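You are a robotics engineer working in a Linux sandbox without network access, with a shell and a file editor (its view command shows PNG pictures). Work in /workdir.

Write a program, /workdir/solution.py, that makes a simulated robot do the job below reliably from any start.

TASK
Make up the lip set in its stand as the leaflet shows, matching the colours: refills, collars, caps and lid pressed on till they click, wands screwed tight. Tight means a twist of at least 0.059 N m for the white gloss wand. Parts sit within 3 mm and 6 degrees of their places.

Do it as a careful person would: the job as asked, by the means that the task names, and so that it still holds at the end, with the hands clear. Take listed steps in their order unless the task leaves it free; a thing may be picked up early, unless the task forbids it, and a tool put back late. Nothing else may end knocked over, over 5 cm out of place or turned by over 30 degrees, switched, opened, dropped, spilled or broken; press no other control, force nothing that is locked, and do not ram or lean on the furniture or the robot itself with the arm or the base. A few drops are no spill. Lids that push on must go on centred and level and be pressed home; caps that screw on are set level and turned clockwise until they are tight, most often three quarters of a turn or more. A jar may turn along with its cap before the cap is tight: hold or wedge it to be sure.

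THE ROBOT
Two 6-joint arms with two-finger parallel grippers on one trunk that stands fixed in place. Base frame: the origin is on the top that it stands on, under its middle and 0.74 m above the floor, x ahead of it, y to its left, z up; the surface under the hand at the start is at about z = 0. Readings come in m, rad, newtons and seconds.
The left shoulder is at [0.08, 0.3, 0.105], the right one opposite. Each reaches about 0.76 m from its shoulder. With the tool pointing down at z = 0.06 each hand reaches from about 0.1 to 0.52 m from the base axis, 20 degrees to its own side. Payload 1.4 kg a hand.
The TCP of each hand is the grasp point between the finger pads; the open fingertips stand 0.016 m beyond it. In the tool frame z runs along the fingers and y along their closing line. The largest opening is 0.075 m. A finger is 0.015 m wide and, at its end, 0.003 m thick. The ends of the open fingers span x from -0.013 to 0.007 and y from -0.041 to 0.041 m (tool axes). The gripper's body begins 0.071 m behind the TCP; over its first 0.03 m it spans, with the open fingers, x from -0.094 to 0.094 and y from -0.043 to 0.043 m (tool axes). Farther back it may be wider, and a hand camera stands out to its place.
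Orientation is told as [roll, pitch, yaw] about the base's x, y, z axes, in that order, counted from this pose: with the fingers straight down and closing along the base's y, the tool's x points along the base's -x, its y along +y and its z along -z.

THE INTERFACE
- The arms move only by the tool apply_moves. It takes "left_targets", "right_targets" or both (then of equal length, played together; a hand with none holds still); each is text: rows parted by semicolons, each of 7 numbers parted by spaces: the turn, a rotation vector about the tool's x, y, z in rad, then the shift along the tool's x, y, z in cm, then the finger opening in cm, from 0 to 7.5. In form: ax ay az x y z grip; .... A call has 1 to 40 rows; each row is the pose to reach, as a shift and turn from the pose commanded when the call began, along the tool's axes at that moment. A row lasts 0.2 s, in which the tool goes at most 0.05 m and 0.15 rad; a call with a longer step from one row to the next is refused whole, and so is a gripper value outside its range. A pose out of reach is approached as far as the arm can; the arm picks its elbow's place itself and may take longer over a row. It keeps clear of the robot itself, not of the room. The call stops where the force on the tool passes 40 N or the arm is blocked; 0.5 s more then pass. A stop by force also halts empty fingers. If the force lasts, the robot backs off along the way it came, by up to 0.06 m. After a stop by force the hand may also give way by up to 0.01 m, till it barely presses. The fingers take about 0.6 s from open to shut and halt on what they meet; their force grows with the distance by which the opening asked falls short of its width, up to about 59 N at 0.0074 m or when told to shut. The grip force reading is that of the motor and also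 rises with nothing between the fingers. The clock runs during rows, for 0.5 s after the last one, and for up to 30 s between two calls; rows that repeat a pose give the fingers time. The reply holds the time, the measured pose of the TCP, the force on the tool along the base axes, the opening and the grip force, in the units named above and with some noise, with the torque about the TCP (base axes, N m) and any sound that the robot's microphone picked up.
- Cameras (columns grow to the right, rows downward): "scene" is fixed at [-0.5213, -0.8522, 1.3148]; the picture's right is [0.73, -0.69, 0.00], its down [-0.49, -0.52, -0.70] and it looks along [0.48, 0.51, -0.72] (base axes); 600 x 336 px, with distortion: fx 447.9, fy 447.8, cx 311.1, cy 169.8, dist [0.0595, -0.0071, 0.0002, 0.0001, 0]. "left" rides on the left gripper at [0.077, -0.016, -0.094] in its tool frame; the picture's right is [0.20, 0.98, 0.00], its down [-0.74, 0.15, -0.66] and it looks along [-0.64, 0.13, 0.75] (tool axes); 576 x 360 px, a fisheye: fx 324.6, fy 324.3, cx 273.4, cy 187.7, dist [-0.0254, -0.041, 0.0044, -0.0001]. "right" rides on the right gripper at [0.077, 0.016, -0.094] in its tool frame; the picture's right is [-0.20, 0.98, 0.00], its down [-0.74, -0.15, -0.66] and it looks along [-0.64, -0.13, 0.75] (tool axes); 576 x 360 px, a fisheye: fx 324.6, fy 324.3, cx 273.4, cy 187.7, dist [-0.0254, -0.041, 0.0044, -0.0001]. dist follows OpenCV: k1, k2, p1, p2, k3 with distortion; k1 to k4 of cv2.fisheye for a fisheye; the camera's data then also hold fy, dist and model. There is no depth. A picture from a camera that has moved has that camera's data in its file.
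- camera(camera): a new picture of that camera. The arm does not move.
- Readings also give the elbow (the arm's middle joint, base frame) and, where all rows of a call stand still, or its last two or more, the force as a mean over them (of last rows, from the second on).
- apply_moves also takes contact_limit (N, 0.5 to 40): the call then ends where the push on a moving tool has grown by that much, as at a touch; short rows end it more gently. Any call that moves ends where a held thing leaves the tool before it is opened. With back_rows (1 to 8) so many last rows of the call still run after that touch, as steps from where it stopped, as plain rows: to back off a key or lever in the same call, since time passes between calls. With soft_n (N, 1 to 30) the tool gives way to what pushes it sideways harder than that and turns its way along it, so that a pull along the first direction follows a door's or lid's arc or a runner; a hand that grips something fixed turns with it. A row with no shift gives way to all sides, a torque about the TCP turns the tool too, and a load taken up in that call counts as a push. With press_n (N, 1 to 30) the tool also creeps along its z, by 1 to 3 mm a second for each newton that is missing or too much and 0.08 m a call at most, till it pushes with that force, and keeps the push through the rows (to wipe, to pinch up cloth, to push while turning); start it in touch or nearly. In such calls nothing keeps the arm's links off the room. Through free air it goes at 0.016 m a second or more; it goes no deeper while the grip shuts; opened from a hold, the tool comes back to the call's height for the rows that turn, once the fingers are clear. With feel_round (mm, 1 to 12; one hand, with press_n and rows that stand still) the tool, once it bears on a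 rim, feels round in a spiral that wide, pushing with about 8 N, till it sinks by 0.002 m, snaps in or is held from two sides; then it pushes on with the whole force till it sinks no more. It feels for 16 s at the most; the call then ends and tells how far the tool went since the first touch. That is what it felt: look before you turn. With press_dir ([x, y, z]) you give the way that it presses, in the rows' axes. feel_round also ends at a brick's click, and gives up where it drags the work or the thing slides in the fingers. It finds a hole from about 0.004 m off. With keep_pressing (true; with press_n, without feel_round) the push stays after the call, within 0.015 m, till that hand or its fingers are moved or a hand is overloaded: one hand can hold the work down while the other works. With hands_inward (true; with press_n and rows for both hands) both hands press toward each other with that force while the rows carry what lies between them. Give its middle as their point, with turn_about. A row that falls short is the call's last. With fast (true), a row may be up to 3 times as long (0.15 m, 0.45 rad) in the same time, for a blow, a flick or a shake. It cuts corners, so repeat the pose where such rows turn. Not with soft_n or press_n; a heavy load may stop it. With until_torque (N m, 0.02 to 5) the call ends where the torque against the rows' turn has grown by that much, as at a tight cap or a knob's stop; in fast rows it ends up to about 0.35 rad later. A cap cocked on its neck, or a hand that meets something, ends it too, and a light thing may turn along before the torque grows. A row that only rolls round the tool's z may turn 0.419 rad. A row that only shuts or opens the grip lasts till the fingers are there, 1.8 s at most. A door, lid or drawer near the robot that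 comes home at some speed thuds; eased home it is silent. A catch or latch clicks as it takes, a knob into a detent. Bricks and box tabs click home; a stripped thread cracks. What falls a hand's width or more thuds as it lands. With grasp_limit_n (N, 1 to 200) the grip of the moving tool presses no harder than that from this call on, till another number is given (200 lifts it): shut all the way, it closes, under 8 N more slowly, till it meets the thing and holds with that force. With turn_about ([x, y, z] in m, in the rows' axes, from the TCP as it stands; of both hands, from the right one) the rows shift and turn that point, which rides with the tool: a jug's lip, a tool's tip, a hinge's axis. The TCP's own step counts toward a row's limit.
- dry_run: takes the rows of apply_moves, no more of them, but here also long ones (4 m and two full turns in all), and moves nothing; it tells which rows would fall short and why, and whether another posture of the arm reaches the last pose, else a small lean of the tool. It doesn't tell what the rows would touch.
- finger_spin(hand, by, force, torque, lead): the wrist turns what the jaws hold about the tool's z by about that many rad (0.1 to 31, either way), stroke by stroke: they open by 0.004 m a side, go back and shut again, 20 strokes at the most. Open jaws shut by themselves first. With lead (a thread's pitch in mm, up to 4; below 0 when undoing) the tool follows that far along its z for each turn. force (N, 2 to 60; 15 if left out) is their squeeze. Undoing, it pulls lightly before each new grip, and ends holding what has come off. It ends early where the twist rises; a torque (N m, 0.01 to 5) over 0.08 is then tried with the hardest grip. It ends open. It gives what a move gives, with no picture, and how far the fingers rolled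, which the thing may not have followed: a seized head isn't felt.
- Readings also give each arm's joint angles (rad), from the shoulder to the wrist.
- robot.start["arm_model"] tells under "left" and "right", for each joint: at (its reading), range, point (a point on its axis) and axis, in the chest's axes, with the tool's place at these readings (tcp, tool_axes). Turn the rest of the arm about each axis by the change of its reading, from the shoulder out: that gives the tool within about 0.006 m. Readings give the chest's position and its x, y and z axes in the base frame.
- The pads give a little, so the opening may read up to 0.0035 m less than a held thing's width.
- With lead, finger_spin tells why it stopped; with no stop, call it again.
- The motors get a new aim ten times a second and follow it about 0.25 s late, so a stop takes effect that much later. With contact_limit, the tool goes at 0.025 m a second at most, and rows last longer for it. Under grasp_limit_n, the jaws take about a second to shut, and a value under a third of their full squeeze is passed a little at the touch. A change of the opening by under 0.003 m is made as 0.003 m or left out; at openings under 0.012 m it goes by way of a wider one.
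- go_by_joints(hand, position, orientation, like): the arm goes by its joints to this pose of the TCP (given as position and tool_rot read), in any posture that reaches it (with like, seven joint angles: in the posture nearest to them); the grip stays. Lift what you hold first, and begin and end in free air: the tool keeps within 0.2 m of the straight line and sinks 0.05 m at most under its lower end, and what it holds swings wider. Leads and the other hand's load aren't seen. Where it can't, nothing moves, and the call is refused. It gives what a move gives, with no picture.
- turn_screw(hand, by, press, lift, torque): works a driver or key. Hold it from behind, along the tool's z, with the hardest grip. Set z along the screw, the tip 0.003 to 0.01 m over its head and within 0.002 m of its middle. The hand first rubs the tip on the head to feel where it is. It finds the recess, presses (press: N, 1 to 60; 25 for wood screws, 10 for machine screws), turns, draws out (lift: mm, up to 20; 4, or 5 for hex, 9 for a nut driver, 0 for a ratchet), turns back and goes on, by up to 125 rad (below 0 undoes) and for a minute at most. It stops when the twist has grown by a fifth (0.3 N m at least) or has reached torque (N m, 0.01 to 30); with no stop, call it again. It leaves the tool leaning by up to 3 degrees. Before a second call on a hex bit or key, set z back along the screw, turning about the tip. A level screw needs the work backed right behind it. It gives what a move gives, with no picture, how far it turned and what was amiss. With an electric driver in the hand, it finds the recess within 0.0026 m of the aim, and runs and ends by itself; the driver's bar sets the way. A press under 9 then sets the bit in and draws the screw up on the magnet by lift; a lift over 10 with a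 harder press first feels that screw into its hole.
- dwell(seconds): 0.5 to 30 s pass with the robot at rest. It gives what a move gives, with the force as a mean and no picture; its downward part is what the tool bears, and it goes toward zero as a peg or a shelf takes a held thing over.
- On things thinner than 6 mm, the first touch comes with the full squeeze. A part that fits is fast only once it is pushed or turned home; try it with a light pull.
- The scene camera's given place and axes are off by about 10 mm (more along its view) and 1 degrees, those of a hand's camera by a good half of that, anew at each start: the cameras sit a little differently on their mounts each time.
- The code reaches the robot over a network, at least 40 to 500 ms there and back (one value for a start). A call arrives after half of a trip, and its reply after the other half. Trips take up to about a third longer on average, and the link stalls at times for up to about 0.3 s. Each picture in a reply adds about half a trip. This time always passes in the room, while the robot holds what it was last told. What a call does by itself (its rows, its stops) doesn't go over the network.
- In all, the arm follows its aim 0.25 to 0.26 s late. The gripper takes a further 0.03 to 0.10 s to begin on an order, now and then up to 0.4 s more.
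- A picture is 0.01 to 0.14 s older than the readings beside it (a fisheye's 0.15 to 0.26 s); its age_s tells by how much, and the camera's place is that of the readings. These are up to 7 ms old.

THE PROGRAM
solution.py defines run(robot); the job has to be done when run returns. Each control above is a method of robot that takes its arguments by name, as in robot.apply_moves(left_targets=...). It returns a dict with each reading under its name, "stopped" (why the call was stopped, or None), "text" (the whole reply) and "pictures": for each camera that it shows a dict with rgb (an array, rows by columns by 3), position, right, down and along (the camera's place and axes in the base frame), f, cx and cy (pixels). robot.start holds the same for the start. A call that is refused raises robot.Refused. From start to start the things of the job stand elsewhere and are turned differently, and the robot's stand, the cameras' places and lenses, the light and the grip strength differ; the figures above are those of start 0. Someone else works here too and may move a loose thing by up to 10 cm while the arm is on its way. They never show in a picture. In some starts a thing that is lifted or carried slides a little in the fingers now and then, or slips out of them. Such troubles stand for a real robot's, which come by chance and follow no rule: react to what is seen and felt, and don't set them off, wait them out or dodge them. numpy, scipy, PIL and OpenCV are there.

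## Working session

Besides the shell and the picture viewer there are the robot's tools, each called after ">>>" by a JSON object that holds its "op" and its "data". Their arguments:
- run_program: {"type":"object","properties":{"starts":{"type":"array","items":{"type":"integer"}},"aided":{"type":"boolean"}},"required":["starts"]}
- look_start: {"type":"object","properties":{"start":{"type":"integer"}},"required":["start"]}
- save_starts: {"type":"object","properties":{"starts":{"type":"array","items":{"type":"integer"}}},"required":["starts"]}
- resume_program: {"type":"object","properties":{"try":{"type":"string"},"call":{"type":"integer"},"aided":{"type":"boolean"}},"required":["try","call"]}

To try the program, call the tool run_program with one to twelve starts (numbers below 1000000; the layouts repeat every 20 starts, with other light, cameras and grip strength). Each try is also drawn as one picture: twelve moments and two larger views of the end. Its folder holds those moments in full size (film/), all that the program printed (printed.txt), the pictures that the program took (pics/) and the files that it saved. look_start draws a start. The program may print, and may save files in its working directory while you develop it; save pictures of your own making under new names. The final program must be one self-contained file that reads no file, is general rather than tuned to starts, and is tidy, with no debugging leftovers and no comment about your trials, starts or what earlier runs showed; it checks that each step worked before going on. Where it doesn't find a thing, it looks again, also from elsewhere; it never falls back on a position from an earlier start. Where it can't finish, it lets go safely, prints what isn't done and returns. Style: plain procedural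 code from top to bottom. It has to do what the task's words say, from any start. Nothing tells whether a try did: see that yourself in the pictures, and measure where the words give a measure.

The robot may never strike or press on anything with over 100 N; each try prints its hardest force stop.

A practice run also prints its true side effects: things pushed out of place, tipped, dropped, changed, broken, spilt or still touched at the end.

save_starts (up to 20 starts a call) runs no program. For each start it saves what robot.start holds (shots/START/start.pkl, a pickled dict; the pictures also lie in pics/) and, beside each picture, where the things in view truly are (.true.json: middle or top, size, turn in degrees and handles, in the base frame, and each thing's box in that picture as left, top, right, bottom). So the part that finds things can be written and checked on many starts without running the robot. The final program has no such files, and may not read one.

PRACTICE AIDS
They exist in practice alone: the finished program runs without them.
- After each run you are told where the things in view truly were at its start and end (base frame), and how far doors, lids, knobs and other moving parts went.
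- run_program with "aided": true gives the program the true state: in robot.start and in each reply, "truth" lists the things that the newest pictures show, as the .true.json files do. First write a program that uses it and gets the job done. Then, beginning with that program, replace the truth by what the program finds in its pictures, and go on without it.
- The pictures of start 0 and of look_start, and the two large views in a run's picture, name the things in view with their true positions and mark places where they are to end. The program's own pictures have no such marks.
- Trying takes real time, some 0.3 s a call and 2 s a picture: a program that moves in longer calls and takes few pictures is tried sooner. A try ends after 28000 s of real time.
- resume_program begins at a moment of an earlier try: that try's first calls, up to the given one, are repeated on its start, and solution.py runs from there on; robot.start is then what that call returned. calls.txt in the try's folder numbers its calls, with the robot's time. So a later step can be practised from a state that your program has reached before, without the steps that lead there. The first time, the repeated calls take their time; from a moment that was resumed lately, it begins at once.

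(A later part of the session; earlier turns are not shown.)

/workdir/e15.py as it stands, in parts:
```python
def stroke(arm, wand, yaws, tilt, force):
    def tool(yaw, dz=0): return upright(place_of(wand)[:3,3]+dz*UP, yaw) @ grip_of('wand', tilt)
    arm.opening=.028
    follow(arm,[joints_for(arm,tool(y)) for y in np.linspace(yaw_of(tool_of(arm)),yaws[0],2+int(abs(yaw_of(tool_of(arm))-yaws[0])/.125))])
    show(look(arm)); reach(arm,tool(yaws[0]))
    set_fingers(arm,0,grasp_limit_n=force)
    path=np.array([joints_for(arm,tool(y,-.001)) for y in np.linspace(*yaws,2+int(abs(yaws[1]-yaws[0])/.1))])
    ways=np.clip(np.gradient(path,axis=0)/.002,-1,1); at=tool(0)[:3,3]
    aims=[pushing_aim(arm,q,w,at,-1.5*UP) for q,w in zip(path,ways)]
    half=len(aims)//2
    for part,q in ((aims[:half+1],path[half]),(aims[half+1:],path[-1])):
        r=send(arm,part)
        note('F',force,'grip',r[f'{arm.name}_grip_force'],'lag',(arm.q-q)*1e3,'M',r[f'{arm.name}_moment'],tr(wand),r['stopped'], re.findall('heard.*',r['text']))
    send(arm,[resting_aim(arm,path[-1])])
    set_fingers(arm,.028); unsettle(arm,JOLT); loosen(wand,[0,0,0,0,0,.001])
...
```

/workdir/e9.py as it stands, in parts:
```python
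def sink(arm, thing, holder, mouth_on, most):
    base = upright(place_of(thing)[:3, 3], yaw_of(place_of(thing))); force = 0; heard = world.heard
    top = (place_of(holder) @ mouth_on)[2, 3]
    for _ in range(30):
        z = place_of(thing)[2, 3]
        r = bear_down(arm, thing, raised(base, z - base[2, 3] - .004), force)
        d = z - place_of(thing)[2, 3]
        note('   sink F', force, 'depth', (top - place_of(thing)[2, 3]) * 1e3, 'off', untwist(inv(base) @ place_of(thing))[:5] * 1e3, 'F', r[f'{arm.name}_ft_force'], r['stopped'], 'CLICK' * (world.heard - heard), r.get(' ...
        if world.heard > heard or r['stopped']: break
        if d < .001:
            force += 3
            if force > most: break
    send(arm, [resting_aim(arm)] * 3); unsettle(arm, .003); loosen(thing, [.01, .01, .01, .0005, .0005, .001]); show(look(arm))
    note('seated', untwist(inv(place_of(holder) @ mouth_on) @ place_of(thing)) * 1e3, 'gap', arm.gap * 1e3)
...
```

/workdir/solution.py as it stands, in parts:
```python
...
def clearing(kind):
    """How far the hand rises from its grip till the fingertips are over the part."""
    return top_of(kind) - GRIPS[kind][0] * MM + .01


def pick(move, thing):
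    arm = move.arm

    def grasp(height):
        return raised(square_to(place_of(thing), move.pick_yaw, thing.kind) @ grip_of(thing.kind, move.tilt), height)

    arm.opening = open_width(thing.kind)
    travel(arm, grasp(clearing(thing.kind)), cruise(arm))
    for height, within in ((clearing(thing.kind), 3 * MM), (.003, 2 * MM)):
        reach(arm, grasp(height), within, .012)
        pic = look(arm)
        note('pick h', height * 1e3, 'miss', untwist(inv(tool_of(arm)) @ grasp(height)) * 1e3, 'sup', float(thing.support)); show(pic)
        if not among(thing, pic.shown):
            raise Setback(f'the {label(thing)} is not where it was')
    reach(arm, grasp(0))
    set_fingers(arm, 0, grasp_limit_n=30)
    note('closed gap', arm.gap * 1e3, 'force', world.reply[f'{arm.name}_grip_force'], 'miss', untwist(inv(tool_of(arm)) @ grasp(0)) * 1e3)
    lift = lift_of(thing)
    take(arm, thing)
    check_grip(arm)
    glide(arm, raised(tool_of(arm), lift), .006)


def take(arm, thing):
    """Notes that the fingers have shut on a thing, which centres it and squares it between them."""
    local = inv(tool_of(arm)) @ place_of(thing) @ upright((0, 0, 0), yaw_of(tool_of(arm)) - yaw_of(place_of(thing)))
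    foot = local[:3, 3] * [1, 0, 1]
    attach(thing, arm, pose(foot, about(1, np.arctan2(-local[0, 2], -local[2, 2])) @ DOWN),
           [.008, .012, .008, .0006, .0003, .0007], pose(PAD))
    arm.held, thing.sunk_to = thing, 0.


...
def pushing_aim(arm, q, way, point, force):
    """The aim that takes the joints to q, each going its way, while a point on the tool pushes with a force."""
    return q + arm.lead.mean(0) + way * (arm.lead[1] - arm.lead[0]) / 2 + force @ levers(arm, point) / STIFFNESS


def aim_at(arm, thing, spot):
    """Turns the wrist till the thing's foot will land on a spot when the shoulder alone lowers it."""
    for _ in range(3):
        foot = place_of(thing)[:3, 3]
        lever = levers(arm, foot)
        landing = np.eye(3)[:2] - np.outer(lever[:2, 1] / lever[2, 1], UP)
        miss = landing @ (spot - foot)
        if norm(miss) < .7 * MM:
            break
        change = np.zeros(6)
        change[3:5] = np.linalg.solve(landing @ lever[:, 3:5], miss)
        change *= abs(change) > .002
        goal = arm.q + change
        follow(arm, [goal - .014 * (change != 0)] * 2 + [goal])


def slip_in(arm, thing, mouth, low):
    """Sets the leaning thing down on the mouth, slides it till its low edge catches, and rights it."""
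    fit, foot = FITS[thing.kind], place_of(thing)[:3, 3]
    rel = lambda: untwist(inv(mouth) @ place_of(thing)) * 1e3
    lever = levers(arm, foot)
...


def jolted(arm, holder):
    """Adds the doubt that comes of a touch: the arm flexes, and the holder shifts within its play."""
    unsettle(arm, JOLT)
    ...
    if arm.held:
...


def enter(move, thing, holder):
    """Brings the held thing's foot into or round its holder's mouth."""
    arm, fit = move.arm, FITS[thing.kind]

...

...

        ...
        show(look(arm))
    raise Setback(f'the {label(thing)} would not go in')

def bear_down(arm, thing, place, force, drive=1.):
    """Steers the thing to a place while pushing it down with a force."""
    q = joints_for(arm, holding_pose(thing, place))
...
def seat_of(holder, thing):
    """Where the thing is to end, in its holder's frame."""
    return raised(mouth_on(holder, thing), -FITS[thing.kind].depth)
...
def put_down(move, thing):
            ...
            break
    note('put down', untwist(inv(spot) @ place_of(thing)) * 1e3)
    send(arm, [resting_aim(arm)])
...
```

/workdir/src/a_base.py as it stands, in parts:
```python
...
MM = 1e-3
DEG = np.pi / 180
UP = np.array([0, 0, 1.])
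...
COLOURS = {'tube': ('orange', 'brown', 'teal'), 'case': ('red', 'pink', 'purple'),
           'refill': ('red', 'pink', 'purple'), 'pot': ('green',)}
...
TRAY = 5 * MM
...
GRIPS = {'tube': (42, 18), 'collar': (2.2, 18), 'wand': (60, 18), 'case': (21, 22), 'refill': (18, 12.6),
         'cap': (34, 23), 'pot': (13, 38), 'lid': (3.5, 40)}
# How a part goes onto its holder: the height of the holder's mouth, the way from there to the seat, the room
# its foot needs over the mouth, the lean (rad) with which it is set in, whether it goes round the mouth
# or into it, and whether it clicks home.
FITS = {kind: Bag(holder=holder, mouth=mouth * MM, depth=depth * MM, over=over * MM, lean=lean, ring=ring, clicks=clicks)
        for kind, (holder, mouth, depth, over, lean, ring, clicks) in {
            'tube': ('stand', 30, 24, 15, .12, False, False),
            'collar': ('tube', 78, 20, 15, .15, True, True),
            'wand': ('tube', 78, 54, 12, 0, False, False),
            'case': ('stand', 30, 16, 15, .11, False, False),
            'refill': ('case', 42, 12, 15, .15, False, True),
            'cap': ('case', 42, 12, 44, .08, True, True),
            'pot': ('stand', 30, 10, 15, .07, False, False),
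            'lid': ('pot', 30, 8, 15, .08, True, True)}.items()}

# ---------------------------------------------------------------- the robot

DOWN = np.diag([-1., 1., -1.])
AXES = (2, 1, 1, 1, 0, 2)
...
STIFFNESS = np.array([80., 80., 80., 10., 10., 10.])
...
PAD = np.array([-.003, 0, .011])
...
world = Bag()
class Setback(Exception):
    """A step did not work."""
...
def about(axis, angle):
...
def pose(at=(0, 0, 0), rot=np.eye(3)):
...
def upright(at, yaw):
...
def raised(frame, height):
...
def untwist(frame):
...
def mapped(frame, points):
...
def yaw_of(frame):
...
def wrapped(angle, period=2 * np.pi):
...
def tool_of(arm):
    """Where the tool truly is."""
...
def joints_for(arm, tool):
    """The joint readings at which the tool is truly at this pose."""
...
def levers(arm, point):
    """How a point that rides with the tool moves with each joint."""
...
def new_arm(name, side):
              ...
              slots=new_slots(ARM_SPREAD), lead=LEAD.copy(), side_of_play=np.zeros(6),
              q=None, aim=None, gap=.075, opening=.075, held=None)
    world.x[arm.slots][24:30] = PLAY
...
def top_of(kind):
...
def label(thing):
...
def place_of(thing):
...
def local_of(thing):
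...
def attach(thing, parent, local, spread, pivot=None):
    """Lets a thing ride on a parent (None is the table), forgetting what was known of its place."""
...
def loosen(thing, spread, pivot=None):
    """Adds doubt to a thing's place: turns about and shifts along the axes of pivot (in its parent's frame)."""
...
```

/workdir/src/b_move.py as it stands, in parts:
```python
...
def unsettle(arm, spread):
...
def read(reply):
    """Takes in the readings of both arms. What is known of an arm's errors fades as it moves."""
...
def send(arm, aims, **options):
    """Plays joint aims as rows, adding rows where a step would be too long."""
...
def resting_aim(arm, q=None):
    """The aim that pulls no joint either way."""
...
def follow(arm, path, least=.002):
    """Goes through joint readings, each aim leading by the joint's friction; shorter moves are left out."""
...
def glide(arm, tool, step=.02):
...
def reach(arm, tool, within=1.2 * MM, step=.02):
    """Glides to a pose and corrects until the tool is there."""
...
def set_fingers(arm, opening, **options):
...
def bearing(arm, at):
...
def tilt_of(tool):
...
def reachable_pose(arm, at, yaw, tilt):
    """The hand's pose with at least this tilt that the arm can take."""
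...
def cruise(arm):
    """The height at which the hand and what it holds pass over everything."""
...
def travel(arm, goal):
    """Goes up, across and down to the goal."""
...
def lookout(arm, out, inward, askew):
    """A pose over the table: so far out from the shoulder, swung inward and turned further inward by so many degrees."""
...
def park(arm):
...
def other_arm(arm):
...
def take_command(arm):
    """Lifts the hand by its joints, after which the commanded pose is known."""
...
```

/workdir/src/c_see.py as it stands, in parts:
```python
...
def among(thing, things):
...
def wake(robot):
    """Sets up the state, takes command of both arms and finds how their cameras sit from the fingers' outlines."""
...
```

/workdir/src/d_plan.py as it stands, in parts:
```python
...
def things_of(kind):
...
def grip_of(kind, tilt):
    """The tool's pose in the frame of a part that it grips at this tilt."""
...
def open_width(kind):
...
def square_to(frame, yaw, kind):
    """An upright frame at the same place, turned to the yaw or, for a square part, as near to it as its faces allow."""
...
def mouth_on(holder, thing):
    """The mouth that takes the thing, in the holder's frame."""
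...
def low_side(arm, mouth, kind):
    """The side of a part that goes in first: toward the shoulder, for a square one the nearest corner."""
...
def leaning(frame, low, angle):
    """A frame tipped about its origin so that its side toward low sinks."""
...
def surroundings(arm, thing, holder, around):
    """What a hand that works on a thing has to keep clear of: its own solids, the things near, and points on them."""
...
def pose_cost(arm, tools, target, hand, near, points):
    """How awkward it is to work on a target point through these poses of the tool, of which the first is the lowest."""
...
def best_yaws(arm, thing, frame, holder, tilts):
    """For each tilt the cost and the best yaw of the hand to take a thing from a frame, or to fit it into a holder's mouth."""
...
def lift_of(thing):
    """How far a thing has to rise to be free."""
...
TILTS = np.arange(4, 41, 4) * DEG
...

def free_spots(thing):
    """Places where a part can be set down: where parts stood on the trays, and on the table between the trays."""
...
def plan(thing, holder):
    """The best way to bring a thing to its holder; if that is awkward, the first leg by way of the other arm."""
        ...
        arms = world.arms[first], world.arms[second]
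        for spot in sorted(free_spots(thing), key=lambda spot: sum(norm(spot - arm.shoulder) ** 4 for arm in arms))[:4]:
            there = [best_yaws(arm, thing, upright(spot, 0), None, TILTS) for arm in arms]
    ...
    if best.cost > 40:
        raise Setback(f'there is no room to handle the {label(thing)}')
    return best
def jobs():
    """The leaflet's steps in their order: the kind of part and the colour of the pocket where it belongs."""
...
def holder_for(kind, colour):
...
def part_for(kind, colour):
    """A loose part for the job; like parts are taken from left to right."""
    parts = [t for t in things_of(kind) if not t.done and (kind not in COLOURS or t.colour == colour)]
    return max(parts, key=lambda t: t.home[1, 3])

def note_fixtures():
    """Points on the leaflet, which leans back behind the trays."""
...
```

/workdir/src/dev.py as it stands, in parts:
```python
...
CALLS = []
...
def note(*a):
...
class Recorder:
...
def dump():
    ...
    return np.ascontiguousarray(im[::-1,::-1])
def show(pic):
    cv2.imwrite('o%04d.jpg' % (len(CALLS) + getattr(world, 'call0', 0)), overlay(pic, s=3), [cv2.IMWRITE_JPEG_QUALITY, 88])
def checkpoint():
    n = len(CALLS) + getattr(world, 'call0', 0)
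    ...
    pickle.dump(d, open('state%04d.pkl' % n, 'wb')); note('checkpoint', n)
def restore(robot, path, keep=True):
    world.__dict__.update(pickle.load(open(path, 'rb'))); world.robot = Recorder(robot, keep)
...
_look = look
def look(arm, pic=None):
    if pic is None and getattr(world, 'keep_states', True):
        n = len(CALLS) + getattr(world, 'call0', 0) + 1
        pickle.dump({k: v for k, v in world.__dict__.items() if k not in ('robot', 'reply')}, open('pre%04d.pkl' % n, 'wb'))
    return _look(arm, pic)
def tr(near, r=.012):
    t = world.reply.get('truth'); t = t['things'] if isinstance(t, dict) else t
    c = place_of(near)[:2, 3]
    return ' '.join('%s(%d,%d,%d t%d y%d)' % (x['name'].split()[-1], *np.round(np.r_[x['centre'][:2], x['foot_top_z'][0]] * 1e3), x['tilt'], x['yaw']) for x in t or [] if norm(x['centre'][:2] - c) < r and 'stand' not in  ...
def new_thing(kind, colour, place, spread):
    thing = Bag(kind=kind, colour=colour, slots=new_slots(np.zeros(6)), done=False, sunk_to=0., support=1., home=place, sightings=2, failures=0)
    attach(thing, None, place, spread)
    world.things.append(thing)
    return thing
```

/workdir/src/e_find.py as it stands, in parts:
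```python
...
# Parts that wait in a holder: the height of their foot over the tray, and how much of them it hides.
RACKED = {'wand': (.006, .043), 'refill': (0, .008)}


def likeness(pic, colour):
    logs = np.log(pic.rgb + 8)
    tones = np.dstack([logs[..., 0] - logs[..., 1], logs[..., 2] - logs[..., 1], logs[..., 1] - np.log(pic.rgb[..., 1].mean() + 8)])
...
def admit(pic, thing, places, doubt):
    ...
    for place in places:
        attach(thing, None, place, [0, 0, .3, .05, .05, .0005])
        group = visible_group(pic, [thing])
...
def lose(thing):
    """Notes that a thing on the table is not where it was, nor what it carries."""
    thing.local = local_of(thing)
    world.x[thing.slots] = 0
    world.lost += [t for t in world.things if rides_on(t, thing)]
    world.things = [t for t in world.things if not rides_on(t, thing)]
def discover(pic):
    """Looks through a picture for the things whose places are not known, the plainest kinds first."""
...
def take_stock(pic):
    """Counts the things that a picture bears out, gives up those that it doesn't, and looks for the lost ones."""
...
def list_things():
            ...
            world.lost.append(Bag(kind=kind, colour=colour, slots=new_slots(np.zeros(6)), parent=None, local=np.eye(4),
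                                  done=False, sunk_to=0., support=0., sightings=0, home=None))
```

```bash
cd /workdir && python - <<'EOF'
def sub(path, a, b):
    s=open(path).read(); assert s.count(a)==1,(path,a,s.count(a)); open(path,'w').write(s.replace(a,b))
A,B,C,D,E,F=['src/'+n for n in ('a_base.py','b_move.py','c_see.py','d_plan.py','e_find.py','f_work.py')]
sub(E,"""RACKED = {'wand': (.006, .043), 'refill': (0, .008)}
""","""RACKED = {'wand': (.006, .043), 'refill': (0, .008)}
# Viewpoints, as lookout takes them. The first one shows the stand.
VIEWS = np.array([(.3, 55, 0), (.25, 40, -35), (.2, -5, 35), (.25, 25, 0), (.25, 25, -35),
                  (.16, 10, 35), (.25, -20, 70), (.25, 10, -35), (.25, 40, 0), (.3, 10, -70)])
""")
sub(E,"""    thing.local = local_of(thing)
    world.x[thing.slots] = 0
""","""    thing.local, thing.sightings = local_of(thing), 0
    world.x[thing.slots] = 0
""")
sub(E,"attach(thing, None, place, [0, 0, .3, .05, .05, .0005])","attach(thing, None, place, [0, 0, .3, .05, .05, .0005 if thing.home is None or thing.kind == 'stand' else .004])")
sub(E,"done=False, sunk_to=0., support=0., sightings=0, home=None))","done=False, sunk_to=0., support=0., sightings=0, failures=0, home=None))")
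open(E,'a').write('''

def look_for(things):
    """Looks from one viewpoint after another, first near where the things were, till each has been seen twice."""
    for shift in ((0, 0, 0), (-.04, 12, 10)):
        views = [(arm, view + shift) for half in (VIEWS[:5], VIEWS[5:]) for arm in world.arms for view in half]
        places = [place_of(t)[:2, 3] for t in things if t.sightings == 1 or (t.sightings == 0 and t.home is not None)]
        if places:
            views.sort(key=lambda each: norm(mapped(lookout(each[0], *each[1]), (-.07, 0, .1))[:2] - places, axis=1).min())
        for arm, view in views:
            if all(thing.sightings > 1 for thing in things):
                return
            park(other_arm(arm))
            travel(arm, lookout(arm, *view))
            pic = look(arm)
            take_stock(pic)
            note('view', arm.name, view, 'known', len(world.things), 'unsure', [label(t) for t in things if t.sightings < 2][:4]); show(pic)
    unsure = [label(thing) for thing in things if thing.sightings < 2]
    if unsure:
        raise Setback('not found: ' + ', '.join(unsure))


def watch(arm, spot):
    """Looks, and gives up the step if a thing near a spot is not where it was."""
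    pic = look(arm); show(pic)
    moved = [t for t in pic.missing if t.parent is None and norm(place_of(t)[:2, 3] - spot[:2]) < .16]
    for thing in moved:
        lose(thing)
    if moved:
        discover(pic)
        raise Setback(f'the {label(moved[0])} is not where it was')
    return pic


def approach(arm, goal):
    """Travels to the pose that a function gives, with a look at that place before going down."""
    tool = goal()
    back = (cruise(arm) - tool[2, 3]) / -tool[2, 2]
    if back > .02:
        travel(arm, reachable_pose(arm, mapped(tool, (0, 0, -back)), yaw_of(tool), tilt_of(tool)))
        watch(arm, tool[:3, 3])
    travel(arm, goal())
''')
sub(D,"return max(parts, key=lambda t: t.home[1, 3])","return min(parts, key=lambda t: (t.failures, -t.home[1, 3]))")
EOF
cat > src/f_work.py <<'EOF'


# ---------------------------------------------------------------- picking up

def clearing(kind):
    """How far the hand rises from its grip till the fingertips are over the part."""
    return top_of(kind) - GRIPS[kind][0] * MM + .01


def pick(move, thing):
    arm = move.arm

    def grasp(height):
        return raised(square_to(place_of(thing), move.pick_yaw, thing.kind) @ grip_of(thing.kind, move.tilt), height)

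    arm.opening = open_width(thing.kind)
    approach(arm, lambda: grasp(clearing(thing.kind)))
    for height, within in ((clearing(thing.kind), 3 * MM), (.003, 2 * MM)):
        reach(arm, grasp(height), within, .012)
        pic = watch(arm, place_of(thing)[:3, 3])
        note('pick h', height * 1e3, 'miss', untwist(inv(tool_of(arm)) @ grasp(height)) * 1e3, 'sup', float(thing.support))
        if not among(thing, pic.shown):
            lose(thing)
            raise Setback(f'the {label(thing)} does not show')
    reach(arm, grasp(0))
    set_fingers(arm, 0, grasp_limit_n=30)
    note('closed gap', arm.gap * 1e3, 'force', world.reply[f'{arm.name}_grip_force'], 'miss', untwist(inv(tool_of(arm)) @ grasp(0)) * 1e3)
    if not has_hold(arm, thing):
        lose(thing)
        raise Setback(f'the fingers missed the {label(thing)}')
    lift = lift_of(thing)
    take(arm, thing, move.tilt)
    glide(arm, raised(tool_of(arm), lift), .006)


def take(arm, thing, tilt):
    """Notes that the fingers have shut on a thing, which centres it and squares it between them."""
    local = inv(tool_of(arm)) @ place_of(thing) @ upright((0, 0, 0), yaw_of(tool_of(arm)) - yaw_of(place_of(thing)))
    foot = local[:3, 3] * [1, 0, 1]
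    attach(thing, arm, pose(foot, about(1, np.arctan2(-local[0, 2], -local[2, 2])) @ DOWN),
           [.008, .012, .008, .0006, .0003, .0007], pose(PAD))
    arm.held, arm.tilt, thing.sunk_to = thing, tilt, 0.


def has_hold(arm, thing):
    return abs(arm.gap / MM + .8 - GRIPS[thing.kind][1]) < 2


def check_grip(arm):
    if not has_hold(arm, arm.held):
        raise Setback(f'the {label(arm.held)} has left the fingers')


def holding_pose(thing, place):
    return place @ inv(local_of(thing))


# ---------------------------------------------------------------- setting in

JOLT = np.array([3, 6, 6, 6, 4, 3]) * 1e-3


def pushing_aim(arm, q, way, point, force):
    """The aim that takes the joints to q, each going its way, while a point on the tool pushes with a force."""
    return q + arm.lead.mean(0) + way * (arm.lead[1] - arm.lead[0]) / 2 + force @ levers(arm, point) / STIFFNESS


def aim_at(arm, thing, spot):
    """Turns the wrist till the thing's foot will land on a spot when the shoulder alone lowers it."""
    for _ in range(3):
        foot = place_of(thing)[:3, 3]
        lever = levers(arm, foot)
        landing = np.eye(3)[:2] - np.outer(lever[:2, 1] / lever[2, 1], UP)
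        miss = landing @ (spot - foot)
        if norm(miss) < .7 * MM:
            break
        change = np.zeros(6)
        change[3:5] = np.linalg.solve(landing @ lever[:, 3:5], miss)
        change *= abs(change) > .002
        goal = arm.q + change
        follow(arm, [goal - .014 * (change != 0)] * 2 + [goal])


def slip_in(arm, thing, mouth, low):
    """Sets the leaning thing down on the mouth, slides it till its low edge catches, and rights it."""
    fit, foot = FITS[thing.kind], place_of(thing)[:3, 3]
    rel = lambda: untwist(inv(mouth) @ place_of(thing)) * 1e3
    lever = levers(arm, foot)
    sweep = (-low if fit.ring else low) * (fit.lean > 0)
    shoulder, sliding = np.eye(6)[1], np.zeros(6)
    sliding[[1, 3, 4]] = np.linalg.solve(lever[:, [1, 3, 4]], sweep)
    down = arm.q + shoulder * (mouth[2, 3] - foot[2] - .001) / lever[2, 1]
    aims = [pushing_aim(arm, q, shoulder, foot, 0 * UP) for q in np.linspace(arm.q, down, 4)]
    aims += [pushing_aim(arm, down, shoulder, foot, -force * UP) for force in (.6, 1.2, 2, 2)]
    way = np.where(shoulder, 1, np.clip(.6 * sliding, -1, 1))
    aims += [pushing_aim(arm, down + .007 * k * sliding, way, foot, 1.8 * k * sweep - 2 * UP) for k in np.linspace(0, 1, 8)]
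    send(arm, aims + aims[-1:])
    note('   slid', rel(), world.reply[f'{arm.name}_ft_force'])
    caught, shares = pose(place_of(thing)[:3, 3], mouth[:3, :3]), np.linspace(0, 1, 7)[1:]
    path = [joints_for(arm, holding_pose(thing, raised(leaning(caught, low, fit.lean * (1 - k)), -.003 * k))) for k in shares]
    way = np.clip((path[-1] - arm.q) / .01, -1, 1)
    aims = [pushing_aim(arm, q, way, foot, 1.5 * (1 - k * k) * sweep - 1.5 * UP) for q, k in zip(path, shares)]
    send(arm, aims + aims[-1:] + [resting_aim(arm, path[-1])])
    note('   righted', rel(), world.reply[f'{arm.name}_ft_force'])


def jolted(arm, holder):
    """Adds the doubt that comes of a touch: the arm flexes, and the holder shifts within its play."""
    unsettle(arm, JOLT)
    if holder.kind != 'stand':
        loosen(holder, [.02, .02, .02, .0003, .0003, 0])
        holder = holder.parent
    loosen(holder, [0, 0, .003, .0004, .0004, 0])
    if arm.held:
        loosen(arm.held, [.003, .02, .003, .0004, .0001, .0006], pose(PAD))


def enter(arm, holder, yaw):
    """Brings the held thing's foot into or round its holder's mouth."""
    thing, fit = arm.held, FITS[arm.held.kind]

    def mouth():
        return square_to(place_of(holder) @ mouth_on(holder, thing), yaw, thing.kind)

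    def rel():
        return untwist(inv(mouth()) @ place_of(thing)) * 1e3

    def observe():
        check_grip(arm)
        watch(arm, mouth()[:3, 3])

    low = low_side(arm, mouth(), thing.kind)
    back = .0015 * (low if fit.ring else -low) * (fit.lean > 0)
    before = local_of(thing)
    loosen(thing, [.004, .03, .004, .001, .0001, .002], pose(PAD))
    approach(arm, lambda: holding_pose(thing, raised(mouth(), fit.over)))
    loosen(thing, [.004, .03, .004, .001, .0001, .002], pose(PAD))
    observe()
    note('over', rel(), 'in hand', untwist(inv(before) @ local_of(thing)) * 1e3, 'sup', float(thing.support), float(holder.support))
    reach(arm, holding_pose(thing, raised(mouth(), fit.over)), 2.5 * MM)
    for attempt, (along, across) in enumerate([(0, 0), (0, 0), (.7, 1), (.7, -1), (-1, 0), (1.5, 0), (0, 2), (0, -2)]):
        aside = back + (along * back / .0015 + across * np.cross(UP, low)) * MM if fit.lean else (along * low + across * np.cross(UP, low)) * MM
        lever = levers(arm, mouth()[:3, 3])[:, 1]
        hover = pose(aside + lever * .005 / lever[2]) @ leaning(mouth(), low, fit.lean)
        reach(arm, holding_pose(thing, hover), 2 * MM, .008)
        observe()
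        aim_at(arm, thing, mouth()[:3, 3] + aside)
        note('  hover', rel(), 'sup', float(thing.support), float(holder.support), versus(thing, holder))
        slip_in(arm, thing, mouth(), low)
        jolted(arm, holder)
        observe()
        note('   seen', rel(), float(thing.support), float(holder.support), versus(thing, holder))
        depth = mouth()[2, 3] - place_of(thing)[2, 3]
        if depth > .003:
            note('ENTERED', label(thing), attempt)
            return
        glide(arm, holding_pose(thing, upright(place_of(thing)[:3, 3] + (depth + .007) * UP, yaw_of(mouth()))), .004)
        jolted(arm, holder)
        observe()
    raise Setback(f'the {label(thing)} would not go in')


def bear_down(arm, thing, place, force, drive=1.):
    """Steers the thing to a place while pushing it down with a force."""
    q = joints_for(arm, holding_pose(thing, place))
    way = drive * np.clip((joints_for(arm, holding_pose(thing, raised(place, -.003))) - q) / .002, -1, 1)
    return send(arm, np.linspace(arm.aim, pushing_aim(arm, q, way, place[:3, 3], -force * UP), 3)[1:])


def seat_of(holder, thing):
    """Where the thing is to end, in its holder's frame."""
    return raised(mouth_on(holder, thing), -FITS[thing.kind].depth)


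def short_of_seat(thing, holder):
    return (place_of(thing) - place_of(holder) @ seat_of(holder, thing))[2, 3]


def press_home(arm, holder, heard):
    """Pushes the held thing down its holder, ever harder where it stops, till it clicks or bears."""
    thing, fit, force = arm.held, FITS[arm.held.kind], 0
    base = holder if holder.kind == 'stand' else holder.parent
    axis = place_of(base) @ mouth_on(base, thing if holder.kind == 'stand' else holder)
    axis = upright((*axis[:2, 3], 0), yaw_of(place_of(thing)))
    seat = (place_of(holder) @ seat_of(holder, thing))[2, 3] + THREAD * (thing.kind == 'wand')
    for _ in range(40):
        height = place_of(thing)[2, 3]
        r = bear_down(arm, thing, raised(axis, height - .004), force)
        note('   sink F', force, 'short', (place_of(thing)[2, 3] - seat) * 1e3, 'off', untwist(inv(axis) @ place_of(thing))[:5] * 1e3, 'F', r[f'{arm.name}_ft_force'], r['stopped'], 'SNAP' * (world.heard - heard))
        if r['stopped'] or (fit.clicks and world.heard > heard):
            break
        if height - place_of(thing)[2, 3] < .001:
            if force >= (fit.push if fit.clicks or height < seat + .002 else 9):
                break
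            force += 3
    bear_down(arm, thing, raised(axis, max(seat, place_of(thing)[2, 3])), 0, 0)
    check_grip(arm)
    if fit.clicks and world.heard == heard:
        raise Setback(f'the {label(thing)} did not click')
    if not fit.clicks:
        jolted(arm, holder)
        show(look(arm))
        note('  pressed', (place_of(thing)[2, 3] - seat) * 1e3, float(thing.support), versus(thing, holder))
        if place_of(thing)[2, 3] > seat + .004:
            raise Setback(f'the {label(thing)} is stuck on its way')


def let_go(arm, holder):
    """Opens the fingers from the thing, which then rides on the holder."""
    thing, arm.held = arm.held, None
    turn = yaw_of(place_of(thing)) - yaw_of(place_of(holder))
    set_fingers(arm, open_width(thing.kind))
    play = [.02, .02, .02, .0005, .0005, .0015] if holder.kind == 'stand' else [.01, .01, 0, .0002, .0002, .0015]
    attach(thing, holder, raised(square_to(seat_of(holder, thing), turn, thing.kind), THREAD * (thing.kind == 'wand')), play)
    jolted(arm, holder)


def rise(arm, height):
    tool = tool_of(arm)
    glide(arm, reachable_pose(arm, tool[:3, 3] + height * UP, yaw_of(tool), tilt_of(tool)), .008)


def put_down(arm, spot):
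    """Stands the held thing on a free spot."""
    thing = arm.held
    approach(arm, lambda: holding_pose(thing, raised(spot, .012)))
    check_grip(arm)
    loosen(thing, [.004, .03, .004, .001, .0001, .002], pose(PAD))
    show(look(arm))
    reach(arm, holding_pose(thing, raised(spot, .003)), 1.5 * MM, .006)
    for _ in range(8):
        height = place_of(thing)[2, 3]
        bear_down(arm, thing, raised(spot, height - spot[2, 3] - .003), 0)
        if height - place_of(thing)[2, 3] < .0007 and height < spot[2, 3] + .002:
            break
    note('put down', untwist(inv(spot) @ place_of(thing)) * 1e3)
    send(arm, [resting_aim(arm)])
    set_fingers(arm, open_width(thing.kind))
    arm.held = None
    attach(thing, None, upright((*place_of(thing)[:2, 3], spot[2, 3]), yaw_of(place_of(thing))), [0, 0, .03, .002, .002, .0003])
    unsettle(arm, JOLT)
    rise(arm, clearing(thing.kind))
    show(look(arm))


# ---------------------------------------------------------------- screwing

STROKE = np.linspace(50, -50, 19) * DEG


def plan_stroke(arm, wand):
    """The tilt and the yaws with which the hand best turns a wand."""
    foot = place_of(wand)[:3, 3]
    scene = surroundings(arm, wand, wand.parent, foot)
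    options = []
    for tilt, yaw in product(TILTS[2:], bearing(arm, foot) + np.arange(-45, 46, 15) * DEG):
        tools = [upright(foot, yaw + turn) @ grip_of('wand', tilt) for turn in STROKE[::6]]
        options.append((sum(pose_cost(arm, [tool, tool], tool[:3, 3], *scene) for tool in tools) + (tilt / (20 * DEG)) ** 3, tilt, yaw))
    cost, tilt, yaw = min(options)
    note('stroke plan', cost, tilt / DEG, (yaw - bearing(arm, foot)) / DEG)
    if cost == np.inf:
        raise Setback('there is no room to turn the wand')
    return tilt, yaw + STROKE


def stroke(arm, wand, tilt, yaws):
    """Turns the open hand back, grips the wand and turns it clockwise. Returns the twists read halfway and at the end."""
    def grasp(yaw):
        return upright(place_of(wand)[:3, 3], yaw) @ grip_of('wand', tilt)

    now = yaws[0] + wrapped(yaw_of(tool_of(arm)) - yaws[0])
    follow(arm, [joints_for(arm, grasp(yaw)) for yaw in np.linspace(now, yaws[0], 2 + int(abs(now - yaws[0]) / .125))])
    watch(arm, place_of(wand)[:3, 3])
    reach(arm, grasp(yaws[0]))
    set_fingers(arm, 0, grasp_limit_n=20)
    if not has_hold(arm, wand):
        raise Setback('the fingers missed the wand')
    path = np.array([joints_for(arm, raised(grasp(yaw), -.001)) for yaw in yaws])
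    ways = np.clip(np.gradient(path, axis=0) / .002, -1, 1)
    aims = [pushing_aim(arm, q, way, grasp(0)[:3, 3], -1.5 * UP) for q, way in zip(path, ways)]
    twists = np.array([send(arm, half)[f'{arm.name}_moment'][2] for half in (aims[:10], aims[10:])])
    note('  stroke', twists, 'lag', (arm.q - path[-1]) * 1e3, 'short', short_of_seat(wand, wand.parent) * 1e3, float(wand.support), versus(wand, wand.parent))
    send(arm, [resting_aim(arm, path[-1])])
    set_fingers(arm, .03)
    jolted(arm, wand.parent)
    wand.local = raised(wand.local, -min(.0007, max(0, short_of_seat(wand, wand.parent))))
    loosen(wand, [0, 0, 0, 0, 0, .0007])
    return twists


def screw_tight(arm, wand):
    """Turns the wand till it resists a whole stroke by well over the twist that counts as tight."""
    tilt, yaws = plan_stroke(arm, wand)
    free = stroke(arm, wand, tilt, yaws)
    for _ in range(14):
        twists = stroke(arm, wand, tilt, yaws)
        if (twists - free).min() > 1.6 * TIGHT:
            return
    raise Setback('the wand does not get tight')


# ---------------------------------------------------------------- the job

def fetch(thing, holder):
    """Gets a thing into a hand that can fit it, if need be by way of the other one."""
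    for _ in range(3):
        move = plan(thing, holder)
        note('====', label(thing), label(holder), move.arm.name, 'tilt', move.tilt / DEG, 'cost', move.cost, 'spot', move.spot)
        park(other_arm(move.arm))
        pick(move, thing)
        if move.spot is None:
            return move.arm
        put_down(move.arm, upright(move.spot, move.put_yaw))
    raise Setback(f'there is no room to handle the {label(thing)}')


def set_aside(arm):
    """Stands what the hand holds on the handiest free spot."""
    options = [(*best_yaws(arm, arm.held, upright(spot, 0), None, [arm.tilt])[0], spot)
               for spot in sorted(free_spots(), key=lambda spot: norm(spot[:2] - arm.held.home[:2, 3]))[:6]]
    cost, yaw, spot = min(options, key=lambda option: option[0], default=(np.inf, 0, None))
    if cost > 40:
        raise Setback(f'there is no room to put down the {label(arm.held)}')
    put_down(arm, upright(spot, yaw))


def fit_part(kind, colour):
    holder = holder_for(kind, colour)
    arm = next((arm for arm in world.arms if arm.held), None) or fetch(part_for(kind, colour), holder)
    thing, heard = arm.held, world.heard
    park(other_arm(arm))
    cost, yaw = best_yaws(arm, thing, place_of(holder) @ mouth_on(holder, thing), holder, [arm.tilt])[0]
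    try:
        if cost > 40:
            raise Setback(f'the {label(thing)} cannot be fitted as it is held')
        checkpoint()
        enter(arm, holder, yaw)
        press_home(arm, holder, heard)
    except Setback:
        if all(t.sightings > 1 for t in world.things + world.lost):
            thing.failures += 1
            arm.regrip = kind != 'wand'
        raise
    let_go(arm, holder)
    if kind == 'wand':
        screw_tight(arm, thing)
    rise(arm, clearing(kind))
    show(look(arm))
    note('left', kind, untwist(inv(seat_of(holder, thing)) @ local_of(thing)) * 1e3, float(thing.support), 'snaps', world.heard - heard, versus(thing, holder))
    thing.done = True


def back_off():
    """Lifts both hands clear after a setback, and notes what has left them."""
    for arm in world.arms:
        if arm.held and not has_hold(arm, arm.held):
            thing, arm.held = arm.held, None
            attach(thing, None, upright((*place_of(thing)[:2, 3], TRAY), 0), np.zeros(6))
            lose(thing)
        if not arm.held and arm.opening == 0:
            set_fingers(arm, min(.075, max(arm.gap, .018) + .014))
        if tool_of(arm)[2, 3] < cruise(arm) - .01:
            rise(arm, cruise(arm) - tool_of(arm)[2, 3])


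def do_job(kind, colour):
    for attempt in range(6):
        try:
            if attempt:
                back_off()
            look_for([thing for thing in world.things + world.lost if thing.sightings < 2])
            for arm in world.arms:
                if arm.held and arm.regrip:
                    set_aside(arm)
                arm.regrip = False
            fit_part(kind, colour)
            checkpoint()
            return
        except Setback as trouble:
            print(f'{kind} for the {colour} pocket: {trouble}')
            note('SETBACK', trouble); checkpoint()
    raise Setback('giving up')
EOF
python - <<'EOF'
def sub(path, a, b):
    s=open(path).read(); assert s.count(a)==1,(path,a,s.count(a)); open(path,'w').write(s.replace(a,b))
A,B,C,D,E,F=['/workdir/src/'+n for n in ('a_base.py','b_move.py','c_see.py','d_plan.py','e_find.py','f_work.py')]
s=open(A).read()
i=s.index('# How a part goes onto its holder'); j=s.index('# ---------------------------------------------------------------- the robot')
s=s[:i]+'''# How a part goes onto its holder: the height of the holder's mouth, the way from there to the seat, the room
# its foot needs over the mouth, the lean (rad) with which it is set in, the hardest push (N), whether it goes
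# round the mouth or into it, and whether it clicks home.
FITS = {kind: Bag(holder=holder, mouth=mouth * MM, depth=depth * MM, over=over * MM, lean=lean, push=push, ring=ring, clicks=clicks)
        for kind, (holder, mouth, depth, over, lean, push, ring, clicks) in {
            'tube': ('stand', 30, 24, 15, .12, 3, False, False),
            'collar': ('tube', 78, 20, 15, .15, 33, True, True),
            'wand': ('tube', 78, 54, 12, 0, 3, False, False),
            'case': ('stand', 30, 16, 15, .11, 3, False, False),
            'refill': ('case', 42, 12, 15, .15, 27, False, True),
            'cap': ('case', 42, 12, 44, .08, 21, True, True),
            'pot': ('stand', 30, 10, 15, .07, 3, False, False),
            'lid': ('pot', 30, 8, 15, .08, 24, True, True)}.items()}
# The length of a wand's thread, and the twist (N m) that counts as tight.
THREAD, TIGHT = 5 * MM, .059

'''+s[j:]
s=s.replace("opening=.075, held=None)","opening=.075, held=None, tilt=0., regrip=False)")
open(A,'w').write(s)
sub(D,"def free_spots(thing):","def free_spots():")
sub(D,"sorted(free_spots(thing),","sorted(free_spots(),")
s=open('/workdir/src/dev.py').read()
s=s.replace('''def look(arm, pic=None):
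    if pic is None and getattr(world, 'keep_states', True):
        n = len(CALLS) + getattr(world, 'call0', 0) + 1
        pickle.dump({k: v for k, v in world.__dict__.items() if k not in ('robot', 'reply')}, open('pre%04d.pkl' % n, 'wb'))
    return _look(arm, pic)
''','''def look(arm, pic=None):
    if pic is None and getattr(world, 'keep_states', True):
        n = len(CALLS) + getattr(world, 'call0', 0) + 1
        d = {k: v for k, v in world.__dict__.items() if k not in ('robot', 'reply')}; d['cov'] = d['cov'].astype(np.float32)
        pickle.dump(d, open('pre%04d.pkl' % n, 'wb'))
    t0 = time.process_time(); pic = _look(arm, pic)
    note('      look', arm.name, 'share', float(pic.share), '*' * (pic.trials - 1), 'missing', ['%s %.2f' % (label(t), t.support) for t in pic.missing], 'held', float(arm.held.support) if arm.held else '', 'cpu', time.process_time() - t0)
    return pic
def truths():
    for n, k, r in CALLS[::-1][:1]:
        t = r.get('truth')
        if t: return t['things'] if isinstance(t, dict) else t
    return []
def true_of(thing):
    c = place_of(thing) @ [0, 0, top_of(thing.kind) / 2, 1]
    T = [x for x in truths() if x['name'].split()[-1] == thing.kind and (thing.kind not in COLOURS or thing.colour in x['name'])]
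    return min(T, key=lambda x: norm(x['centre'] - c[:3])) if T else None
def versus(thing, holder):
    a, b = true_of(thing), true_of(holder)
    if not a or not b: return ''
    mid = lambda t: mapped(place_of(t), (0, 0, top_of(t.kind) / 2))
    stand = things_of('stand')[0]; s = true_of(stand)
    turn = wrapped(s['yaw'] * DEG - yaw_of(place_of(stand)), np.pi) if s else 0
    return 'ERR %s tilt %d' % ((about(2, turn) @ (mid(thing) - mid(holder)) - (np.array(a['centre']) - b['centre'])) * 1e3, a['tilt'])
''')
s=s.replace("def show(pic):\n","def show(pic):\n    if not getattr(world, 'overlays', False): return\n")
s=s.replace("def restore(robot, path, keep=True):","def restore(robot, path, keep=False):")
open('/workdir/src/dev.py','w').write(s)
EOF
cat > e16.py <<'EOF'
def run(robot):
    try:
        wake(Recorder(robot)); list_things()
        for arm in world.arms: take_command(arm)
        look_for(list(world.lost)); note_fixtures(); checkpoint()
        for kind, colour in jobs(): do_job(kind, colour)
        for arm in world.arms: park(arm)
        print('done')
    except Exception as e: print(repr(e)); note(traceback.format_exc())
    finally: dump()
EOF
./mk.sh e16.py; grep -n "\.home" src/d_plan.py
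```

```text
105:    spots = [np.r_[t.home[:2, 3], TRAY] for t in parts if t.kind not in ('wand', 'refill')]
107:              if min(norm(t.home[:2, 3] - (x, y)) for t in parts) > .11]
148:    return min(parts, key=lambda t: (t.failures, -t.home[1, 3]))
153:    back = np.median([t.home[0, 3] for t in things_of('cap') + things_of('wand')]) + .075
154:    middle = np.mean([t.home[1, 3] for t in things_of('cap') + things_of('wand')])
```

>>> {"op": "run_program", "data": {"starts": [0,1,4,10], "aided": true}}

```text
start 0: the program ran to its end; ended at 1851 s after 1060 calls; force stops 0; side effects: none; picture: runs/024_start0/film.png
truly, at the start (base frame, m): stone lip set stand middle [0.313, -0.052, 0.015], turned -30.0 degrees; red lipstick case middle [0.275, 0.141, 0.026], turned 92.0 degrees; pink lipstick case middle [0.271, 0.265, 0.026], turned 92.0 degrees; purple lipstick case middle [0.273, 0.203, 0.026], turned 92.0 degrees; orange gloss tube middle [0.334, -0.303, 0.044], turned 95.0 degrees; brown gloss tube middle [0.339, -0.365, 0.044], turned 95.0 degrees; teal gloss tube middle [0.328, -0.241, 0.044], turned 95.0 degrees; green balm pot middle [0.294, 0.322, 0.02], turned 92.0 degrees; red lipstick refill middle [0.343, 0.205, 0.029], turned 92.0 degrees; gold lipstick cap middle [0.411, 0.269, 0.032], turned 92.0 degrees; pink lipstick refill middle [0.345, 0.143, 0.029], turned 92.0 degrees; gold lipstick cap middle [0.413, 0.207, 0.032], turned 92.0 degrees; purple lipstick refill middle [0.341, 0.267, 0.029], turned 92.0 degrees; gold lipstick cap middle [0.415, 0.145, 0.032], turned 92.0 degrees; gold gloss collar middle [0.259, -0.247, 0.01], turned 95.0 degrees; white gloss wand middle [0.4, -0.235, 0.05], turned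 95.0 degrees
truly, at the end (base frame, m): stone lip set stand middle [0.313, -0.052, 0.015], turned -30.0 degrees; pink lipstick case middle [0.273, -0.062, 0.035], turned 60.0 degrees; purple lipstick case middle [0.318, -0.087, 0.035], turned 60.0 degrees; orange gloss tube middle [0.256, 0.013, 0.045], turned 148.0 degrees; brown gloss tube middle [0.301, -0.013, 0.045], turned 147.0 degrees; teal gloss tube middle [0.346, -0.039, 0.045], turned 148.0 degrees; green balm pot middle [0.383, -0.092, 0.035], turned 60.0 degrees; gold lipstick cap middle [0.228, -0.035, 0.071], turned 33.0 degrees; gold lipstick cap middle [0.273, -0.062, 0.071], turned 46.0 degrees; gold lipstick cap middle [0.318, -0.087, 0.071], turned 59.0 degrees; white gloss wand middle [0.256, 0.013, 0.069], turned 139.0 degrees; gold gloss collar middle [0.301, -0.013, 0.069], turned 136.0 degrees; white gloss wand middle [0.301, -0.013, 0.069], turned 143.0 degrees; gold gloss collar middle [0.346, -0.039, 0.069], turned 155.0 degrees; white gloss wand middle [0.346, -0.039, 0.069], turned 145.0 degrees; gold balm lid middle [0.383, -0.092, 0.049], turned 50.0 degrees
case for the purple pocket: the purple case is stuck on its way
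case for the purple pocket: the green pot is not where it was
lid for the green pocket: the gold lid did not click
done

start 1: the program ran to its end; ended at 151 s after 70 calls; force stops 0; side effects: none; picture: runs/024_start1/film.png
truly, at the start (base frame, m): stone lip set stand middle [0.387, -0.11, 0.015], turned 86.0 degrees; red lipstick case middle [0.308, 0.082, 0.026], turned 90.0 degrees; pink lipstick case middle [0.308, 0.206, 0.026], turned 90.0 degrees; purple lipstick case middle [0.308, 0.144, 0.026], turned 90.0 degrees; orange gloss tube middle [0.385, -0.359, 0.044], turned 88.0 degrees; brown gloss tube middle [0.383, -0.421, 0.044], turned 88.0 degrees; teal gloss tube middle [0.386, -0.297, 0.044], turned 88.0 degrees; green balm pot middle [0.333, 0.263, 0.02], turned 90.0 degrees; red lipstick refill middle [0.378, 0.144, 0.029], turned 90.0 degrees; gold lipstick cap middle [0.448, 0.206, 0.032], turned 90.0 degrees; pink lipstick refill middle [0.378, 0.082, 0.029], turned 90.0 degrees; gold lipstick cap middle [0.448, 0.144, 0.032], turned 90.0 degrees; purple lipstick refill middle [0.378, 0.206, 0.029], turned 90.0 degrees; gold lipstick cap middle [0.448, 0.082, 0.032], turned 90.0 degrees; gold gloss collar middle [0.316, -0.295, 0.01], turned 88.0 degrees; white gloss wand middle [0.458, -0.299, 0.05], turned 88.0 degrees
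truly, at the end (base frame, m): stone lip set stand middle [0.387, -0.11, 0.015], turned 86.0 degrees; red lipstick case middle [0.308, 0.082, 0.026], turned 90.0 degrees; pink lipstick case middle [0.308, 0.206, 0.026], turned 90.0 degrees; purple lipstick case middle [0.308, 0.144, 0.026], turned 90.0 degrees; orange gloss tube middle [0.385, -0.359, 0.044], turned 88.0 degrees; brown gloss tube middle [0.383, -0.421, 0.044], turned 88.0 degrees; teal gloss tube middle [0.386, -0.297, 0.044], turned 88.0 degrees; green balm pot middle [0.333, 0.263, 0.02], turned 90.0 degrees; red lipstick refill middle [0.378, 0.144, 0.029], turned 90.0 degrees; gold lipstick cap middle [0.448, 0.206, 0.032], turned 90.0 degrees; pink lipstick refill middle [0.378, 0.082, 0.029], turned 90.0 degrees; gold lipstick cap middle [0.448, 0.144, 0.032], turned 90.0 degrees; purple lipstick refill middle [0.378, 0.206, 0.029], turned 90.0 degrees; gold lipstick cap middle [0.448, 0.082, 0.032], turned 90.0 degrees; gold gloss collar middle [0.316, -0.295, 0.01], turned 88.0 degrees; white gloss wand middle [0.458, -0.299, 0.05], turned 88.0 degrees
Refused('row 14 steps farther than a row can; nothing moved')

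start 4: the program ran to its end; ended at 1292 s after 753 calls; force stops 0; side effects: ls refill purple is still touched; picture: runs/024_start4/film.png
truly, at the start (base frame, m): stone lip set stand middle [0.329, -0.142, 0.015], turned -94.0 degrees; red lipstick case middle [0.31, 0.05, 0.026], turned 86.0 degrees; pink lipstick case middle [0.318, 0.173, 0.026], turned 86.0 degrees; purple lipstick case middle [0.314, 0.112, 0.026], turned 86.0 degrees; orange gloss tube middle [0.38, -0.404, 0.044], turned 91.0 degrees; brown gloss tube middle [0.381, -0.466, 0.044], turned 91.0 degrees; teal gloss tube middle [0.379, -0.342, 0.044], turned 91.0 degrees; green balm pot middle [0.346, 0.229, 0.02], turned 86.0 degrees; red lipstick refill middle [0.384, 0.107, 0.029], turned 86.0 degrees; gold lipstick cap middle [0.458, 0.165, 0.032], turned 86.0 degrees; pink lipstick refill middle [0.38, 0.045, 0.029], turned 86.0 degrees; gold lipstick cap middle [0.454, 0.103, 0.032], turned 86.0 degrees; purple lipstick refill middle [0.388, 0.169, 0.029], turned 86.0 degrees; gold lipstick cap middle [0.45, 0.041, 0.032], turned 86.0 degrees; gold gloss collar middle [0.309, -0.343, 0.01], turned 91.0 degrees; white gloss wand middle [0.451, -0.341, 0.05], turned 91.0 degrees
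truly, at the end (base frame, m): stone lip set stand middle [0.329, -0.142, 0.015], turned -94.0 degrees; red lipstick case middle [0.308, -0.059, 0.035], turned 86.0 degrees; pink lipstick case middle [0.303, -0.111, 0.035], turned -4.0 degrees; purple lipstick case middle [0.299, -0.162, 0.035], turned 85.0 degrees; orange gloss tube middle [0.363, -0.062, 0.045], turned 84.0 degrees; brown gloss tube middle [0.359, -0.114, 0.045], turned 84.0 degrees; teal gloss tube middle [0.355, -0.166, 0.045], turned 84.0 degrees; green balm pot middle [0.346, 0.229, 0.02], turned 86.0 degrees; red lipstick refill middle [0.308, -0.059, 0.068], turned 62.0 degrees; gold lipstick cap middle [0.458, 0.164, 0.032], turned 86.0 degrees; pink lipstick refill middle [0.303, -0.111, 0.068], turned 78.0 degrees; gold lipstick cap middle [0.454, 0.103, 0.032], turned 86.0 degrees; purple lipstick refill middle [0.304, -0.16, 0.099], turned 45.0 degrees; gold lipstick cap middle [0.45, 0.041, 0.032], turned 86.0 degrees; gold gloss collar middle [0.363, -0.062, 0.069], turned 136.0 degrees; white gloss wand middle [0.363, -0.062, 0.069], turned 132.0 degrees
Refused('row 1 steps farther than a row can; nothing moved')

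start 10: the program ran to its end; ended at 374 s after 260 calls; force stops 0; side effects: none; picture: runs/024_start10/film.png
truly, at the start (base frame, m): stone lip set stand middle [0.247, 0.023, 0.015], turned -173.0 degrees; red lipstick case middle [0.208, 0.173, 0.026], turned 89.0 degrees; pink lipstick case middle [0.209, 0.297, 0.026], turned 89.0 degrees; purple lipstick case middle [0.209, 0.235, 0.026], turned 89.0 degrees; orange gloss tube middle [0.286, -0.25, 0.044], turned 84.0 degrees; brown gloss tube middle [0.279, -0.312, 0.044], turned 84.0 degrees; teal gloss tube middle [0.292, -0.189, 0.044], turned 84.0 degrees; green balm pot middle [0.235, 0.354, 0.02], turned 89.0 degrees; red lipstick refill middle [0.279, 0.234, 0.029], turned 89.0 degrees; gold lipstick cap middle [0.349, 0.296, 0.032], turned 89.0 degrees; pink lipstick refill middle [0.278, 0.172, 0.029], turned 89.0 degrees; gold lipstick cap middle [0.349, 0.234, 0.032], turned 89.0 degrees; purple lipstick refill middle [0.279, 0.296, 0.029], turned 89.0 degrees; gold lipstick cap middle [0.348, 0.172, 0.032], turned 89.0 degrees; white gloss wand middle [0.364, -0.196, 0.05], turned 84.0 degrees; gold gloss collar middle [0.216, -0.243, 0.01], turned 84.0 degrees
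truly, at the end (base frame, m): stone lip set stand middle [0.247, 0.023, 0.015], turned -173.0 degrees; red lipstick case middle [0.208, 0.173, 0.026], turned 89.0 degrees; pink lipstick case middle [0.209, 0.297, 0.026], turned 89.0 degrees; purple lipstick case middle [0.209, 0.235, 0.026], turned 89.0 degrees; brown gloss tube middle [0.281, -0.001, 0.045], turned 97.0 degrees; teal gloss tube middle [0.229, -0.008, 0.045], turned -173.0 degrees; green balm pot middle [0.235, 0.354, 0.02], turned 89.0 degrees; red lipstick refill middle [0.279, 0.234, 0.029], turned 89.0 degrees; gold lipstick cap middle [0.349, 0.296, 0.032], turned 89.0 degrees; pink lipstick refill middle [0.278, 0.172, 0.029], turned 89.0 degrees; gold lipstick cap middle [0.349, 0.234, 0.032], turned 89.0 degrees; purple lipstick refill middle [0.279, 0.296, 0.029], turned 89.0 degrees; gold lipstick cap middle [0.348, 0.172, 0.032], turned 89.0 degrees; white gloss wand middle [0.364, -0.196, 0.05], turned 84.0 degrees; gold gloss collar middle [0.216, -0.243, 0.01], turned 84.0 degrees; white gloss wand middle [0.357, -0.258, 0.05], turned 84.0 degrees
tube for the teal pocket: the fingers missed the teal tube
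collar for the brown pocket: the fingers missed the gold collar
collar for the brown pocket: the fingers missed the gold collar
collar for the brown pocket: the fingers missed the gold collar
Refused('row 1 steps farther than a row can; nothing moved')
```

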